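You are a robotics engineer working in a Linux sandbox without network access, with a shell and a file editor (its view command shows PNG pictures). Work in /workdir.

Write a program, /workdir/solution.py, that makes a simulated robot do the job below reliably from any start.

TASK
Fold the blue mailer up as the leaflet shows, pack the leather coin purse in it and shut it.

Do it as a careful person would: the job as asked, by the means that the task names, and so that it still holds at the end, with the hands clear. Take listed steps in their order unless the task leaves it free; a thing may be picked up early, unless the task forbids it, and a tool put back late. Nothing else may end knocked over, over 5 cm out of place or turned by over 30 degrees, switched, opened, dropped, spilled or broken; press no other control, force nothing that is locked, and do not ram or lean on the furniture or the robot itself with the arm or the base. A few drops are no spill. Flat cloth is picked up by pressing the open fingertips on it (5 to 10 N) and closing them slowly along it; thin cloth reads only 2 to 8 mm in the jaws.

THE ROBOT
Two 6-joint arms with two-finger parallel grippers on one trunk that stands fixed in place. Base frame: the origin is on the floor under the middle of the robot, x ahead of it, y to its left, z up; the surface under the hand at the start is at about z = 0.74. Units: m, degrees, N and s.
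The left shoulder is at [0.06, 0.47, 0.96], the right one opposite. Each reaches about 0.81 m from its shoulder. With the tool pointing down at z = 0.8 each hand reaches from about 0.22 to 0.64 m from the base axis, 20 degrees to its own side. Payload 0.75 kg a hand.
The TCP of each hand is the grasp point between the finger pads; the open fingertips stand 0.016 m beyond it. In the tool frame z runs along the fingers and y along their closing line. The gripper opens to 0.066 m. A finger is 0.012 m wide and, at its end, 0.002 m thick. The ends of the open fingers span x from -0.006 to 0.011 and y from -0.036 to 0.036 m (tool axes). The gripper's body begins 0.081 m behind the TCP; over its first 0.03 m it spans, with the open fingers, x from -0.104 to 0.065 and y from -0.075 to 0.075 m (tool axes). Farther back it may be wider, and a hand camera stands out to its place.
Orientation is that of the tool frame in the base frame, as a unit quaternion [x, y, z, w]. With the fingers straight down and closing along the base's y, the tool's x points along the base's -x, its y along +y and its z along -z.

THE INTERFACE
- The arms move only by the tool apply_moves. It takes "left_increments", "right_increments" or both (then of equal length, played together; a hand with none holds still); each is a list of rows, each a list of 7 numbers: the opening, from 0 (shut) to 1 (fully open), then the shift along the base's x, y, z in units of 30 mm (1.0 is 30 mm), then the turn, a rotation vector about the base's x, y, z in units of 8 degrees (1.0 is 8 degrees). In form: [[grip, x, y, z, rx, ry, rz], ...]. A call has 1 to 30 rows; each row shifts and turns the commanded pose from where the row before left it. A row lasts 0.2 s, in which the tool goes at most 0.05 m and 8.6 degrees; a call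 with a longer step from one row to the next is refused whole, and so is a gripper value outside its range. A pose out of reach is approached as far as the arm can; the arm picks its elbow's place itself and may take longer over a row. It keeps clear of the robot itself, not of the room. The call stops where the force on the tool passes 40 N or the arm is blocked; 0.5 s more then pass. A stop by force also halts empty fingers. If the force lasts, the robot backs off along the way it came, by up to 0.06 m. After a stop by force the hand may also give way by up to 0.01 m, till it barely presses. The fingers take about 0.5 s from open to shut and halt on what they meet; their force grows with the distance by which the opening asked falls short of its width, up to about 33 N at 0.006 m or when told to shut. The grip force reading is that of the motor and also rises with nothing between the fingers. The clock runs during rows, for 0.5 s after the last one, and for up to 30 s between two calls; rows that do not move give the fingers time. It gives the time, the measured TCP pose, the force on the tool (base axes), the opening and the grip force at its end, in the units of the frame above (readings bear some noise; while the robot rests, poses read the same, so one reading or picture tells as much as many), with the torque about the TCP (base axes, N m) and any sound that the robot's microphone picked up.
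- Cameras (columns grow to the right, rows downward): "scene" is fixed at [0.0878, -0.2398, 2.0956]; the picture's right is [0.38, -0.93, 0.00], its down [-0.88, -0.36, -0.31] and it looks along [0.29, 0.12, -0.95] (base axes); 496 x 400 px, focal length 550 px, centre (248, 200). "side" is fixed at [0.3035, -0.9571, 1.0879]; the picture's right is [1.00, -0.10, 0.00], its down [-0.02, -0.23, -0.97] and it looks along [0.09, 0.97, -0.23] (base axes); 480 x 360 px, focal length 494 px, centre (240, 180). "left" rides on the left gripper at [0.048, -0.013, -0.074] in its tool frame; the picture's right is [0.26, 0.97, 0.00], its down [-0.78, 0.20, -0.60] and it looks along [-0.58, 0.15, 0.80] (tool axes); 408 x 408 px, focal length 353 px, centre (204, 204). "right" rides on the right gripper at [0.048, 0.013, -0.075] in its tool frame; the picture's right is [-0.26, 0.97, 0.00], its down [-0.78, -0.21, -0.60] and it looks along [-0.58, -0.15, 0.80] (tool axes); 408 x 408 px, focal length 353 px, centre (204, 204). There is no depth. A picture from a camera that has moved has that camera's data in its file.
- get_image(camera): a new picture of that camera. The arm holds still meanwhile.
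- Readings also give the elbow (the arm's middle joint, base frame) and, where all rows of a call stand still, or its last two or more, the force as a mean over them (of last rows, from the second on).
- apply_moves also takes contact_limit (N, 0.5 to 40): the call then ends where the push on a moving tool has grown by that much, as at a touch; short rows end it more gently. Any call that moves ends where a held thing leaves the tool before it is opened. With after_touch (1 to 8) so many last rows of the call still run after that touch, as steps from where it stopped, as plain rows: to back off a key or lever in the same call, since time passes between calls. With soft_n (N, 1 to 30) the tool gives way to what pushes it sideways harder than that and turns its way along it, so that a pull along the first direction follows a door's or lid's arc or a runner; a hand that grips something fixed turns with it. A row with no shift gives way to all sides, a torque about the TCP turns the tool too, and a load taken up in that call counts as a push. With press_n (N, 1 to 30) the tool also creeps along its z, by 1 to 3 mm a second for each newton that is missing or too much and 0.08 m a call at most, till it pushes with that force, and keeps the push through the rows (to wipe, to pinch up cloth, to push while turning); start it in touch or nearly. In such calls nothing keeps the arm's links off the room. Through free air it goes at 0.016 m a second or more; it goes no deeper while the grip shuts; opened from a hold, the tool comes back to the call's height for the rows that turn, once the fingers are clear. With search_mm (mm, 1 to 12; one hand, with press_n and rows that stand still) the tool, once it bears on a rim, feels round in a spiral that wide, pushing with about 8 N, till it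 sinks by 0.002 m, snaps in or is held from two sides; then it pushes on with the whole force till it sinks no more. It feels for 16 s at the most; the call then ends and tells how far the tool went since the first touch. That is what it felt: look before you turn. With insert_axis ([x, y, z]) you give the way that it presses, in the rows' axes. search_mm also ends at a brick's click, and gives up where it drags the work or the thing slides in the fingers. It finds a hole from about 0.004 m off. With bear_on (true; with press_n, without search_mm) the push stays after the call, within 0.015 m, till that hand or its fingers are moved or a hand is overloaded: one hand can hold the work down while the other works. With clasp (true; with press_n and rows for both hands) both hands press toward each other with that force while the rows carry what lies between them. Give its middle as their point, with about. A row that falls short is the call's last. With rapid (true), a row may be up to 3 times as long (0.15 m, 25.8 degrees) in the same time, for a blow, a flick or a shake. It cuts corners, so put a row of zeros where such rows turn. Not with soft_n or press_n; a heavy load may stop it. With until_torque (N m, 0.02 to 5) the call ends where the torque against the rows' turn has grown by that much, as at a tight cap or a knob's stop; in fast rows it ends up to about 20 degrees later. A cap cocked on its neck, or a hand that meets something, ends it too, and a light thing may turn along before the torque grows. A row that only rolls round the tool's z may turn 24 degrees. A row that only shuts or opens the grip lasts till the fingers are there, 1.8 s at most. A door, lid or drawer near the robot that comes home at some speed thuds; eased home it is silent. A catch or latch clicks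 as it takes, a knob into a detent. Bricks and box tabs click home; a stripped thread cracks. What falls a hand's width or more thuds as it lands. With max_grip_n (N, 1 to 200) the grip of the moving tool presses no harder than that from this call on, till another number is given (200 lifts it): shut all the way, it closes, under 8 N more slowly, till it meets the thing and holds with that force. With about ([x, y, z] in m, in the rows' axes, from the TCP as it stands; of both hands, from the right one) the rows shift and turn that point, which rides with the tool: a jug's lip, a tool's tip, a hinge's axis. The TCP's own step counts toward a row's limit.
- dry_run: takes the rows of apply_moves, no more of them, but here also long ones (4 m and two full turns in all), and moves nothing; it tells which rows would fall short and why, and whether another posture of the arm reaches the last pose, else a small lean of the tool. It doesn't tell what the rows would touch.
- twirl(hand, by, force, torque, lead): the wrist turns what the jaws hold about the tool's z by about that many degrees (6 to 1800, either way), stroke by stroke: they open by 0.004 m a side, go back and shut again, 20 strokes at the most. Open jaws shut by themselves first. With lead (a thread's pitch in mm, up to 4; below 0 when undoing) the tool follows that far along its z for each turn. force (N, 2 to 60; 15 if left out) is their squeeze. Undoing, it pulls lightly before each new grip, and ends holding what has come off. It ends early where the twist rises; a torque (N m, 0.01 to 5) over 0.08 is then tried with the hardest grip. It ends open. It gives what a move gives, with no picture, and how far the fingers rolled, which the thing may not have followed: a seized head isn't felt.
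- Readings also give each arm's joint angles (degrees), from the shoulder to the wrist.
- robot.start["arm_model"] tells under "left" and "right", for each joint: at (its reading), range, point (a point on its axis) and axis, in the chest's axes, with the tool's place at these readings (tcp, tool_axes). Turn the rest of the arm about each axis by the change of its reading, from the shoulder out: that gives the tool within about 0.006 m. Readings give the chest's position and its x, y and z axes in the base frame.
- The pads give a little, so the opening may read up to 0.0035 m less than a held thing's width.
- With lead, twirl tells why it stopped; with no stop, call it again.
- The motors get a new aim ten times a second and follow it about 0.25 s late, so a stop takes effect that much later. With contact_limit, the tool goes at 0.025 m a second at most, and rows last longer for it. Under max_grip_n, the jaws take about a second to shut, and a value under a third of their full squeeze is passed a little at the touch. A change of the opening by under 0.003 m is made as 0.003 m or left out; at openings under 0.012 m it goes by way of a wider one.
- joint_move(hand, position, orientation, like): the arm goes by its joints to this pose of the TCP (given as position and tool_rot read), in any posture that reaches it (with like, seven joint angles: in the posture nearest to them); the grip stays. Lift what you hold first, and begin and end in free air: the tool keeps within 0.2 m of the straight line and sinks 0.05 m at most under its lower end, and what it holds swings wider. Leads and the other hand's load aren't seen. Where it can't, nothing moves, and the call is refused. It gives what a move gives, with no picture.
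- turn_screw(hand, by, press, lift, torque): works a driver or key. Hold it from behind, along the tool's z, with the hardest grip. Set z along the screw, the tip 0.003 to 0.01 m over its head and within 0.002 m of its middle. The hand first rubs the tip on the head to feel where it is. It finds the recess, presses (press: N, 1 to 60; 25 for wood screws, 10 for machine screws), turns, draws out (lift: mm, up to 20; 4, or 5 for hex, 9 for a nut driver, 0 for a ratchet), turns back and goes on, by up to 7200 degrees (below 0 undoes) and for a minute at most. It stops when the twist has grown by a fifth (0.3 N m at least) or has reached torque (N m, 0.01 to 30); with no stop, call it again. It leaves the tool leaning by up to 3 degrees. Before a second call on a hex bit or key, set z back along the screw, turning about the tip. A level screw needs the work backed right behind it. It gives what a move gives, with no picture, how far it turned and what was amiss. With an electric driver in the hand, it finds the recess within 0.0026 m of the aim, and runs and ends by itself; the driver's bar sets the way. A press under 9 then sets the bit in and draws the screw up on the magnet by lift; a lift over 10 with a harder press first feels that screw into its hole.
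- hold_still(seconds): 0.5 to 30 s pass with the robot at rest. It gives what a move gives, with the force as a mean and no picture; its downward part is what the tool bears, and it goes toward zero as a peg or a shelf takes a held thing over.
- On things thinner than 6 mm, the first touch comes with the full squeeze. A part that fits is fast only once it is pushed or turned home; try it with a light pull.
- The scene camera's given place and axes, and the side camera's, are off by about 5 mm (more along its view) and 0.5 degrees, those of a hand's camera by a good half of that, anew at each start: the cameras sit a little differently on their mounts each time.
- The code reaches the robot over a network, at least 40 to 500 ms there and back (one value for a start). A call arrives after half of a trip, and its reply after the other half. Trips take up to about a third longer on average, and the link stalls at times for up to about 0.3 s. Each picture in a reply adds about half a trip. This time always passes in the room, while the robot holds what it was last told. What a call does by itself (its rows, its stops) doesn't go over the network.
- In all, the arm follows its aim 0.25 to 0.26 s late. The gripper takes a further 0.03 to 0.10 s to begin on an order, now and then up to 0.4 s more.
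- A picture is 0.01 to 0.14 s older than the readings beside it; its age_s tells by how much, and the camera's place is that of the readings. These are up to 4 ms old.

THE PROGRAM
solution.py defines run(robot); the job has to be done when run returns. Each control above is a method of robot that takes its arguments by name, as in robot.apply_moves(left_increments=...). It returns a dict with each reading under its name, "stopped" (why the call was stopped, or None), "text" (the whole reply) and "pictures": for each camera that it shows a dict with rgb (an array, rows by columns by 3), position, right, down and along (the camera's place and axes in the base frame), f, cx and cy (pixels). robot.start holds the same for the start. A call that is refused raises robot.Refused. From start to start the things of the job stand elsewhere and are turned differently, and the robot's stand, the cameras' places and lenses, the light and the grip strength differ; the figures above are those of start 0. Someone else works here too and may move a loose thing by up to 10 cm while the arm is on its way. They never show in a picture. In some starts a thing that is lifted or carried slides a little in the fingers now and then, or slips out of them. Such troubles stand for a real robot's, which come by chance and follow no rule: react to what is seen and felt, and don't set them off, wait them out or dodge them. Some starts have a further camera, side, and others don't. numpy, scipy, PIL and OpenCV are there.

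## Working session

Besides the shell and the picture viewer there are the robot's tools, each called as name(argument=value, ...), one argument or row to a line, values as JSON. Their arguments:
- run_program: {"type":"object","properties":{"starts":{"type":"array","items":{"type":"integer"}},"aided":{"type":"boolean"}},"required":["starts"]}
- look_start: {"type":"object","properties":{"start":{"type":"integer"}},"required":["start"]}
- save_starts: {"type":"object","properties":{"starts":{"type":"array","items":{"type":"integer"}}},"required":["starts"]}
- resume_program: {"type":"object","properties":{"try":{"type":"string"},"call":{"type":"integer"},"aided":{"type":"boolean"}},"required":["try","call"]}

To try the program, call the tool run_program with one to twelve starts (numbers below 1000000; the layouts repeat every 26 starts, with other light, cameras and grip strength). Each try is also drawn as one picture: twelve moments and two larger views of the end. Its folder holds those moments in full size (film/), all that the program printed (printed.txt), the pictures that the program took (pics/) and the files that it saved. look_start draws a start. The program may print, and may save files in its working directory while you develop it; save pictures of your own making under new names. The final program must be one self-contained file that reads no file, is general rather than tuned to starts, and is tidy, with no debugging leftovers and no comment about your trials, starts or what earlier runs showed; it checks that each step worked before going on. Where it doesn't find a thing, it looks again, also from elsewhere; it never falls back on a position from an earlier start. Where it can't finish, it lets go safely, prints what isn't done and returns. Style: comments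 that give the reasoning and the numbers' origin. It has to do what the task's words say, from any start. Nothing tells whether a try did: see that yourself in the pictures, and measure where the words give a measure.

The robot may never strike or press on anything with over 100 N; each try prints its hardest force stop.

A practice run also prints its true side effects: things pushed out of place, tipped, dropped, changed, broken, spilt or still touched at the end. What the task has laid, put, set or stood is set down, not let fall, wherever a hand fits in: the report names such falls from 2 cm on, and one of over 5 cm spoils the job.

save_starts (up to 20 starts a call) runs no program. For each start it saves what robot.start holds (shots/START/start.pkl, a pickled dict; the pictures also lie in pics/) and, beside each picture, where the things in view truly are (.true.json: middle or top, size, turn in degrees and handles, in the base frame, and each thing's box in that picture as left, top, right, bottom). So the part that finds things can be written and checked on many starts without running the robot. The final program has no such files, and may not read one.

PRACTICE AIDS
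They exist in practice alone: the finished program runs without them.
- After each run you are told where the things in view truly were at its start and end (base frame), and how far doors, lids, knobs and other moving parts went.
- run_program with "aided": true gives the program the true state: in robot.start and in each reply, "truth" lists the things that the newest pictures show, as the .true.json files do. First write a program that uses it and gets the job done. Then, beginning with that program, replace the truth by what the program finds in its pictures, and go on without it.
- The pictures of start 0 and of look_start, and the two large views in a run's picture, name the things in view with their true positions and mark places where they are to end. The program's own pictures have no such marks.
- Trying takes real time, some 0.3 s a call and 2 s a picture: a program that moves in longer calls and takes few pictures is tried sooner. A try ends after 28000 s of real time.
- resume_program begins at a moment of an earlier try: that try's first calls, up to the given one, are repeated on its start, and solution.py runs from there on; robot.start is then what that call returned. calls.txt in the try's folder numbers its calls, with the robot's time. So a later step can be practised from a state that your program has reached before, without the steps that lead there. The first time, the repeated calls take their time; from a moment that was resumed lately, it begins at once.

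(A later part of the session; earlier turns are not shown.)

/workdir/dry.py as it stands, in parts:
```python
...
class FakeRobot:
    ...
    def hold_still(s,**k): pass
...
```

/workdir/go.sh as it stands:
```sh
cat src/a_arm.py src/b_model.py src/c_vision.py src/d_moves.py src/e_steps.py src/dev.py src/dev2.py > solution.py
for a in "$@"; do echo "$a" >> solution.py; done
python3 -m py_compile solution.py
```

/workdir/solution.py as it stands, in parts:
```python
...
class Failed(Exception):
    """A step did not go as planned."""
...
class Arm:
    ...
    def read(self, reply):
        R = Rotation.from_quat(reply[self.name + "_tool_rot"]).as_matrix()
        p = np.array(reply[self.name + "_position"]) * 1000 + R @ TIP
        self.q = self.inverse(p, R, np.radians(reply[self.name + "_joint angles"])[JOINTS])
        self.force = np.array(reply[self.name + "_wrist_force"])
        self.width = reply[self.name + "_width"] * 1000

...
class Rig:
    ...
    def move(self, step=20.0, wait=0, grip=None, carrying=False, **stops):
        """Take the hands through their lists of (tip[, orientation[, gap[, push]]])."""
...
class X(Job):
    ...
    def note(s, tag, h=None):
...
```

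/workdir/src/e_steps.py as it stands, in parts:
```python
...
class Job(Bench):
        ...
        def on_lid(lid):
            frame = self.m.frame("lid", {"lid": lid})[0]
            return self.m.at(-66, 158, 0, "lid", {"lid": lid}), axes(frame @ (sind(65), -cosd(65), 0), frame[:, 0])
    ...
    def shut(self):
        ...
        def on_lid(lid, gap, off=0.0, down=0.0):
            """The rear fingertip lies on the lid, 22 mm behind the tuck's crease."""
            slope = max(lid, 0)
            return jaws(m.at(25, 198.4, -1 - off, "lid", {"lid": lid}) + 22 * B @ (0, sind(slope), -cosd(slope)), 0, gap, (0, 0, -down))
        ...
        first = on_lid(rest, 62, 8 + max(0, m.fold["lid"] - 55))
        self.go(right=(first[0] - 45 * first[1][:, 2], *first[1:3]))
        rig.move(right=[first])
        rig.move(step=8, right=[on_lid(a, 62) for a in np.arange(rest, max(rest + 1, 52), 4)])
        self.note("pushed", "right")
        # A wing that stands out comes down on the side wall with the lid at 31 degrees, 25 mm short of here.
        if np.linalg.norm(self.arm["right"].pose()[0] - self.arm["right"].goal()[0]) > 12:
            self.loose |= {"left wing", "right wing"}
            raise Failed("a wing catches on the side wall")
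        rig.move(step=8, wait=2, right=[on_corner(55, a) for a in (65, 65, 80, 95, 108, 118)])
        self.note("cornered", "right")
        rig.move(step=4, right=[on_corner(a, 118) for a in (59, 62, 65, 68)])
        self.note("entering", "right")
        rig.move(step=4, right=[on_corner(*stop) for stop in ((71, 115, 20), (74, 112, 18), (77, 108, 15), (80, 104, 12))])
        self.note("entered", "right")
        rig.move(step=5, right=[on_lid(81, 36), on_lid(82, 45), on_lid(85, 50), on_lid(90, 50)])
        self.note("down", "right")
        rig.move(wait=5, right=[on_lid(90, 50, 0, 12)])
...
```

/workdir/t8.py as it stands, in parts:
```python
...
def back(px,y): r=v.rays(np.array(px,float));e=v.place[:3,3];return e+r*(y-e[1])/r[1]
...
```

View /workdir/runs/063_start0/film.png

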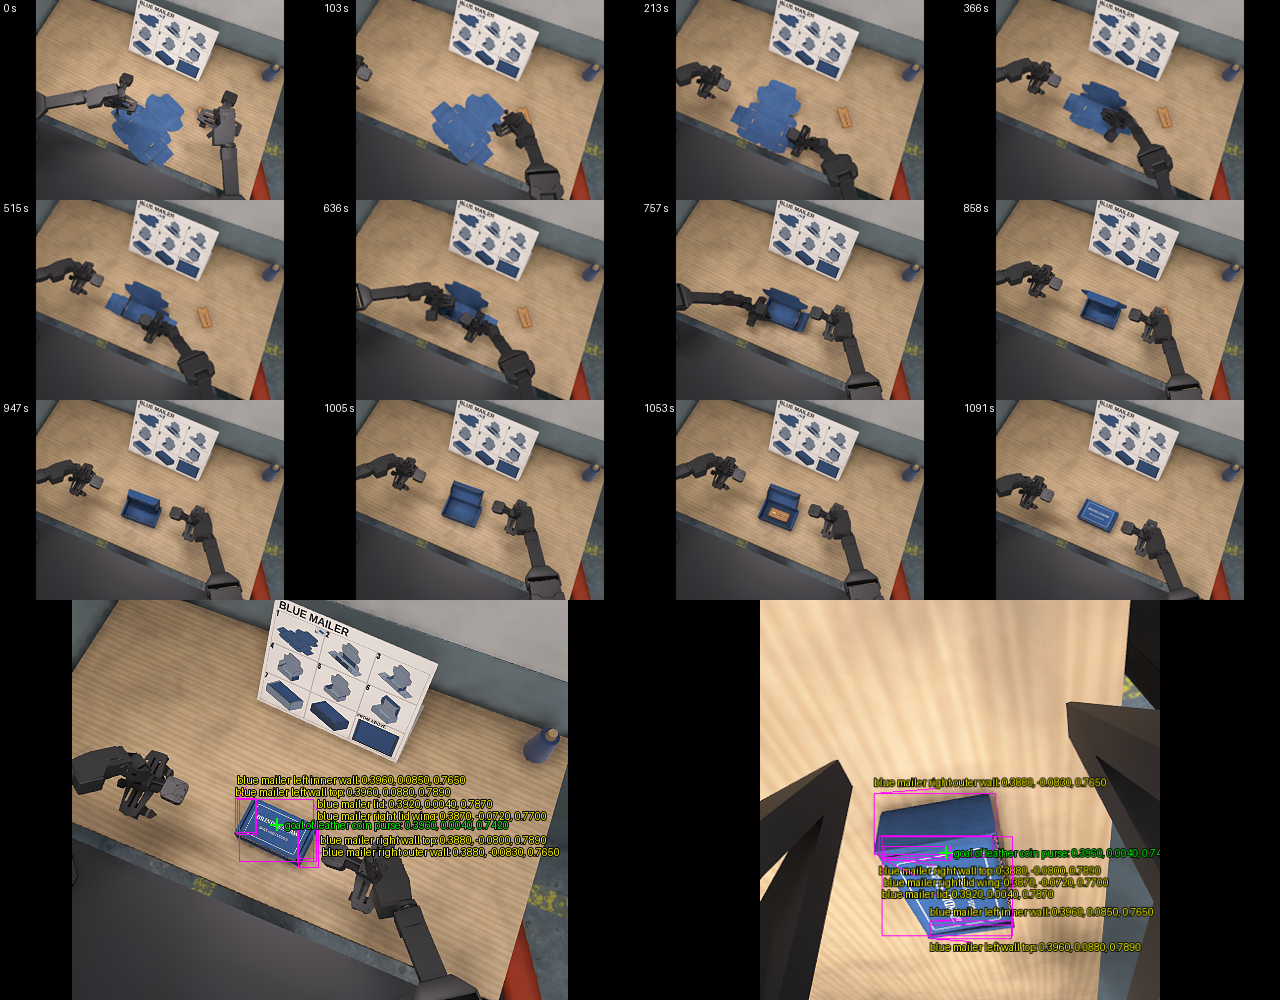

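```bash
cd /workdir && for r in 063_start8 063_start12 063_start0 063_start3; do echo == $r; sed -n '/===== 17/,$p' runs/$r/out.txt | cut -c1-170; done; sed -n '/===== 16/,/===== 17/p' runs/063_start0/out.txt | cut -c1-170
```

```text
== 063_start8
481 ===== 17 the lid shut t=1005
484 hold l at [-89.6 -29.5  45.3] err [-1.6 -1.5 -3.7] F [ 6.  8. 19.] w0.0  | 375 2 -88.0 
486 look [1.6 0.8 0. ]  |  0.3s
489 pushed r at [ 24.5 -37.7 103.3] err [-0.5  1.5  0.7] F [-2.  5.  6.] w61.9 lid=46 | 374 2 -88.2 
490 cornered r at [ 24.8 -19.1  93.4] err [-0.2  3.4  1.2] F [-3. -1.  6.] w25.8 lid=49 tuck=133 | 370 -0 -90.5 
491 entering r at [ 24.8 -20.3  75.9] err [-0.2  4.8  3. ] F [ 10. -11.  11.] w32.3 lid=59 tuck=136 | 371 -0 -90.3 
492 entered r at [ 24.4 -22.5  70.8] err [-0.6  9.2  9.6] F [ 6. -9. 12.] w35.0 lid=64 | 372 -0 -90.1 
493 down r at [ 22.6 -50.6  57.7] err [-2.4  1.   4.3] F [ 7. -7. 10.] w49.8 front=90 lid=83 tuck=68 | 355 1 -90.4 
494 pressed r at [ 24.2 -52.8  54.1] err [-0.8 -1.2  0.7] F [ 5. -2. 16.] w49.8 front=92 lid=86 tuck=54 | 355 1 -90.4 
495 off r at [ 23.9 -52.3  84.6] err [-1.1 -0.7  1.2] F [-6.  8. -7.] w49.8 lid=61 tuck=70 | 355 1 -90.5 
500 look [3.2 1.1 0.2] tuck-18 | front=90? lid=48 1.1s
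500 RESCUE
503 hold l at [-89.5 -29.1  46. ] err [-1.5 -1.1 -3. ] F [ 2.  3. 19.] w0.0  | 355 -0 -90.8 1
505 look [0.6 1.  0.4]  |  0.2s
508 pushed r at [ 25.8 -37.5 101.8] err [ 0.8  0.5 -2.2] F [-3.  3.  4.] w61.6  | 354 -0 -91.2 
509 cornered r at [ 25.7 -21.1  90.4] err [ 0.7  1.5 -1.7] F [-4. -0.  6.] w26.6 lid=58 tuck=122 | 355 0 -90.6 
510 entering r at [ 25.9 -24.2  71.9] err [ 0.9  0.9 -1.1] F [ 11. -11.   6.] w33.4 lid=70 tuck=114 | 356 0 -90.0 
511 entered r at [ 25.8 -27.1  62.6] err [0.8 4.6 1.4] F [ 8. -9.  7.] w34.2 lid=77 tuck=113 | 357 1 -89.8 
512 down r at [ 23.8 -52.3  54.7] err [-1.2 -0.7  1.3] F [ 7. -6.  8.] w50.2 lid=88 tuck=91 | 356 1 -89.9 
513 pressed r at [ 26.  -54.3  48.4] err [ 1.  -2.7 -5. ] F [ 4. -3. 12.] w50.2 lid=92 tuck=88 | 357 1 -89.9 
514 off r at [ 24.9 -53.2  84. ] err [-0.1 -1.6  0.6] F [-7.  5. -7.] w50.2  | 357 1 -89.9 
519 look [0.7 0.8 0.1]  |  1.0s
519 ===== END t=1067
== 063_start12
486 ===== 17 the lid shut t=1014
489 hold l at [-88.2 -30.2  48.3] err [-0.2 -2.2 -0.7] F [ 6.  5. 19.] w0.0 lid=-29 | 400 -0 -89.8 2
491 look [1.6 1.4 0. ] tuck+3 | RO=89? 0.3s
494 pushed r at [ 24.7 -37.1 103.9] err [-0.3  2.7  2. ] F [-1.  3.  6.] w62.0 lid=47 | 398 1 -90.4 2
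495 cornered r at [ 24.1 -18.7  93.6] err [-0.9  3.8  1.5] F [-2.  0.  6.] w26.5 tuck=134 | 395 -1 -93.2 
496 entering r at [ 24.9 -23.2  75.3] err [-0.1  1.9  2.4] F [ 1. -4.  8.] w32.4 lid=60 | 395 -1 -93.0 
497 entered r at [ 24.2 -22.6  70.1] err [-0.8  9.   8.9] F [  9. -11.  12.] w35.1 lid=64 tuck=137 | 395 -1 -92.8 
498 down r at [ 23.9 -49.5  57.8] err [-1.1  2.1  4.4] F [ 6. -7.  9.] w49.9 lid=83 tuck=67 | 394 -1 -93.5 
499 pressed r at [ 24.7 -51.   53.1] err [-0.3  0.6 -0.3] F [ 4. -2. 16.] w49.9 front=92 lid=86 tuck=50 | 394 -1 -93.5 
500 off r at [ 26.3 -52.5  81.3] err [ 1.3 -0.9 -2.1] F [-4.  6. -6.] w49.9 lid=66 tuck=64 | 394 -1 -93.5 
505 look [1.  0.6 0.1] tuck-4 | lid=50? 1.1s
508 hold l at [-88.2 -28.7  48. ] err [-0.2 -0.7 -1. ] F [-2. -2. 22.] w0.0  | 393 -2 -93.7 
510 look [1.2 1.1 0.1]  |  0.3s
513 pushed r at [ 25.4 -37.9 102.4] err [ 0.4  1.  -0.7] F [-1.  2.  4.] w62.0  | 393 -3 -93.9 
514 cornered r at [ 26.3 -20.5  90.4] err [ 1.3  2.  -1.8] F [-1.  1.  5.] w26.1 back=89? lid=57 tuck=122 | 394 -2 -93.3 
515 entering r at [ 26.5 -22.3  72.9] err [ 1.5  2.8 -0.1] F [  9. -11.   6.] w33.5 lid=68 | 394 -2 -93.1 
516 entered r at [ 26.1 -24.7  65.1] err [1.1 7.  3.9] F [ 8. -9.  8.] w34.7 lid=74 tuck=120 | 394 -2 -93.1 
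517 down r at [ 23.6 -51.4  53.4] err [-1.4  0.2  0. ] F [ 7. -6.  7.] w50.3 back=91? front=90 lid=88 tuck=91 | 394 -2 -93.0 
518 pressed r at [ 23.9 -54.5  47.9] err [-1.1 -2.9 -5.5] F [-1.  1. 12.] w50.3 lid=92 tuck=88 | 394 -2 -93.0 
519 off r at [ 26.9 -53.7  81.1] err [ 1.9 -2.1 -2.3] F [-5.  3. -7.] w50.3  | 394 -2 -93.0 
524 look [ 1.3  1.  -0.1] tuck+3 |  1.0s
524 ===== END t=1078
== 063_start0
465 ===== 17 the lid shut t=1053
468 hold l at [-87.  -28.   49.1] err [ 1.  -0.   0.1] F [ 4.  4. 20.] w0.0  | 399 1 -89.8 
470 look [0.6 0.9 0.2]  |  0.2s
473 pushed r at [ 24.7 -36.6 104.4] err [-0.3  1.7  0.6] F [-1.  4.  6.] w61.7 back=91? lid=44 | 398 1 -90.4 
474 cornered r at [ 25.  -17.6  92.4] err [-0.   4.9  0.2] F [-5.  2.  5.] w24.8 front=88? lid=46 tuck=139 | 394 0 -93.0 
475 entering r at [ 25.  -20.3  76.1] err [-0.   4.8  3.1] F [ 6. -8. 10.] w31.9 front=90 lid=58 | 394 0 -92.9 
476 entered r at [ 24.4 -21.9  71.2] err [-0.6  9.8 10. ] F [ 5. -7. 12.] w34.7 lid=62 | 394 0 -92.9 
477 down r at [ 23.6 -50.9  56.8] err [-1.4  0.7  3.4] F [ 7. -7.  8.] w49.9 lid=84 tuck=95 | 393 -0 -93.4 
478 pressed r at [ 26.3 -54.1  48.4] err [ 1.3 -2.5 -5. ] F [ 3. -4. 12.] w49.9 lid=91 tuck=88 | 393 -0 -93.4 
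479 off r at [ 25.2 -52.5  81.8] err [ 0.2 -0.9 -1.6] F [-4.  4. -8.] w49.9  | 393 0 -93.4 
484 look [ 0.1  0.9 -0.3]  |  1.8s
484 ===== END t=1090
== 063_start3
495 ===== 17 the lid shut t=1014
498 hold l at [-89.8 -28.2  45.5] err [-1.8 -0.2 -3.5] F [ 4.  5. 17.] w0.0  | 399 -8 -85.2 1
500 look [-0.7  1.3 -0.3] RW+4 |  0.3s
503 pushed r at [ 25.2 -37.1 103.4] err [0.2 1.8 0.5] F [1. 2. 7.] w62.1 lid=48 RO=89? | 398 -8 -85.8 1
504 cornered r at [ 25.6 -21.   92.8] err [0.6 1.5 0.6] F [-2. -3.  6.] w26.7 tuck=134 | 393 -10 -89.1 
505 entering r at [ 25.4 -23.3  76.9] err [0.4 1.8 4. ] F [ 2. -6. 10.] w31.9 lid=60 tuck=136 | 393 -10 -89.1 
506 TEXT ['stopped in row 4 (right hand): the held thing left the tool; the commanded pose is now the measured one']
507 entered r at [ 24.8 -23.   72.4] err [-0.2  8.6 11.2] F [ 3. -2. 14.] w33.9 back=89? lid=65 | 394 -10 -88.9 
508 down r at [ 24.1 -50.7  53.8] err [-0.9  0.9  0.4] F [ 5. -7.  8.] w50.2 back=91? lid=88 tuck=91 | 392 -10 -89.2 
509 pressed r at [ 24.4 -53.9  49.7] err [-0.6 -2.3 -3.7] F [ 1.  0. 15.] w50.2 lid=91 tuck=88 | 392 -10 -89.2 
510 off r at [ 26.1 -54.3  77.8] err [ 1.1 -2.7 -5.6] F [-7.  8. -8.] w50.2  | 392 -10 -89.2 
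517 look [-1.   1.  -0.3] tuck+4 RW+4 |  1.6s
517 ===== END t=1050
433 ===== 16 the purse packed t=1004
434 purse scene [ 372.   19. -105.] -0.33 
435 purse right [321. -73. -10.] -0.17 
439 hold r at [ 30.  -51.7  26.7] err [-1.  -0.5 -2.3] F [ 5. -6.  6.] w1.8  | 420 -8 -89.3 
441 look [0.4 0.8 0. ]  |  0.3s
448 look [0.5 0.6 0.2]  |  0.3s
449 purse scene [ 512. -291. -170.] 0.01 
451 purse right [ 514. -309. -142.] 0.91 
453 purse right [ 512. -309. -142.] 0.67 
455 purse r at [310.1 111.7   6.3] err [ 0.1  0.  -3.7] F [-0.  1.  6.] w44.6  | 399 1 -89.8 
457 over r at [  1.3 -16.5  70.3] err [ 1.3 -1.5 -2.7] F [ 21. -14.  -1.] w44.6  | 399 1 -89.9 
458 in r at [1.8 0.1 8.9] err [ 1.8 -1.9 -4.1] F [ 7. -4.  5.] w44.6  | 399 1 -89.9 
460 out r at [ 59.6 -20.3 101.8] err [-0.4 -0.3  1.8] F [-16.  12.  -2.] w54.7  | 399 1 -89.8 
464 look [0.5 0.5 0.1]  |  0.3s
465 purse scene [399.  -3. -90.] 0.63 
465 ===== 17 the lid shut t=1053
```

```bash
cd /workdir && python3 - <<'E'
s=open('src/e_steps.py').read()
old='''            raise Failed("a wing catches on the side wall")
'''
new=old+'''        if rest < 40:
            # A lid that still springs hard would wedge its corner deep into the jaws, so it is first
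            # creased: down to 80 degrees, where the flap hangs just clear of the front wall, and back.
            rig.move(step=8, right=[on_lid(a, 62) for a in range(56, 83, 4)])
            rig.robot.hold_still(seconds=6)
            self.note("creased", "right")
            rig.move(step=8, wait=20, right=[on_lid(a, 62) for a in range(76, 51, -4)])
            self.note("back", "right")
'''
s=s.replace(old,new)
open('src/e_steps.py','w').write(s)
E
sh go.sh "RESCUE=False" && python3 t5.py 0 2>&1 | tail -2; sh go.sh "RESCUE=False"; tail -1 solution.py
```

```text
0 [320  40 320  40 410   0 400   0] [lift: hh12] [fw: lplate2] [pack: rw585]
RESCUE=False
```

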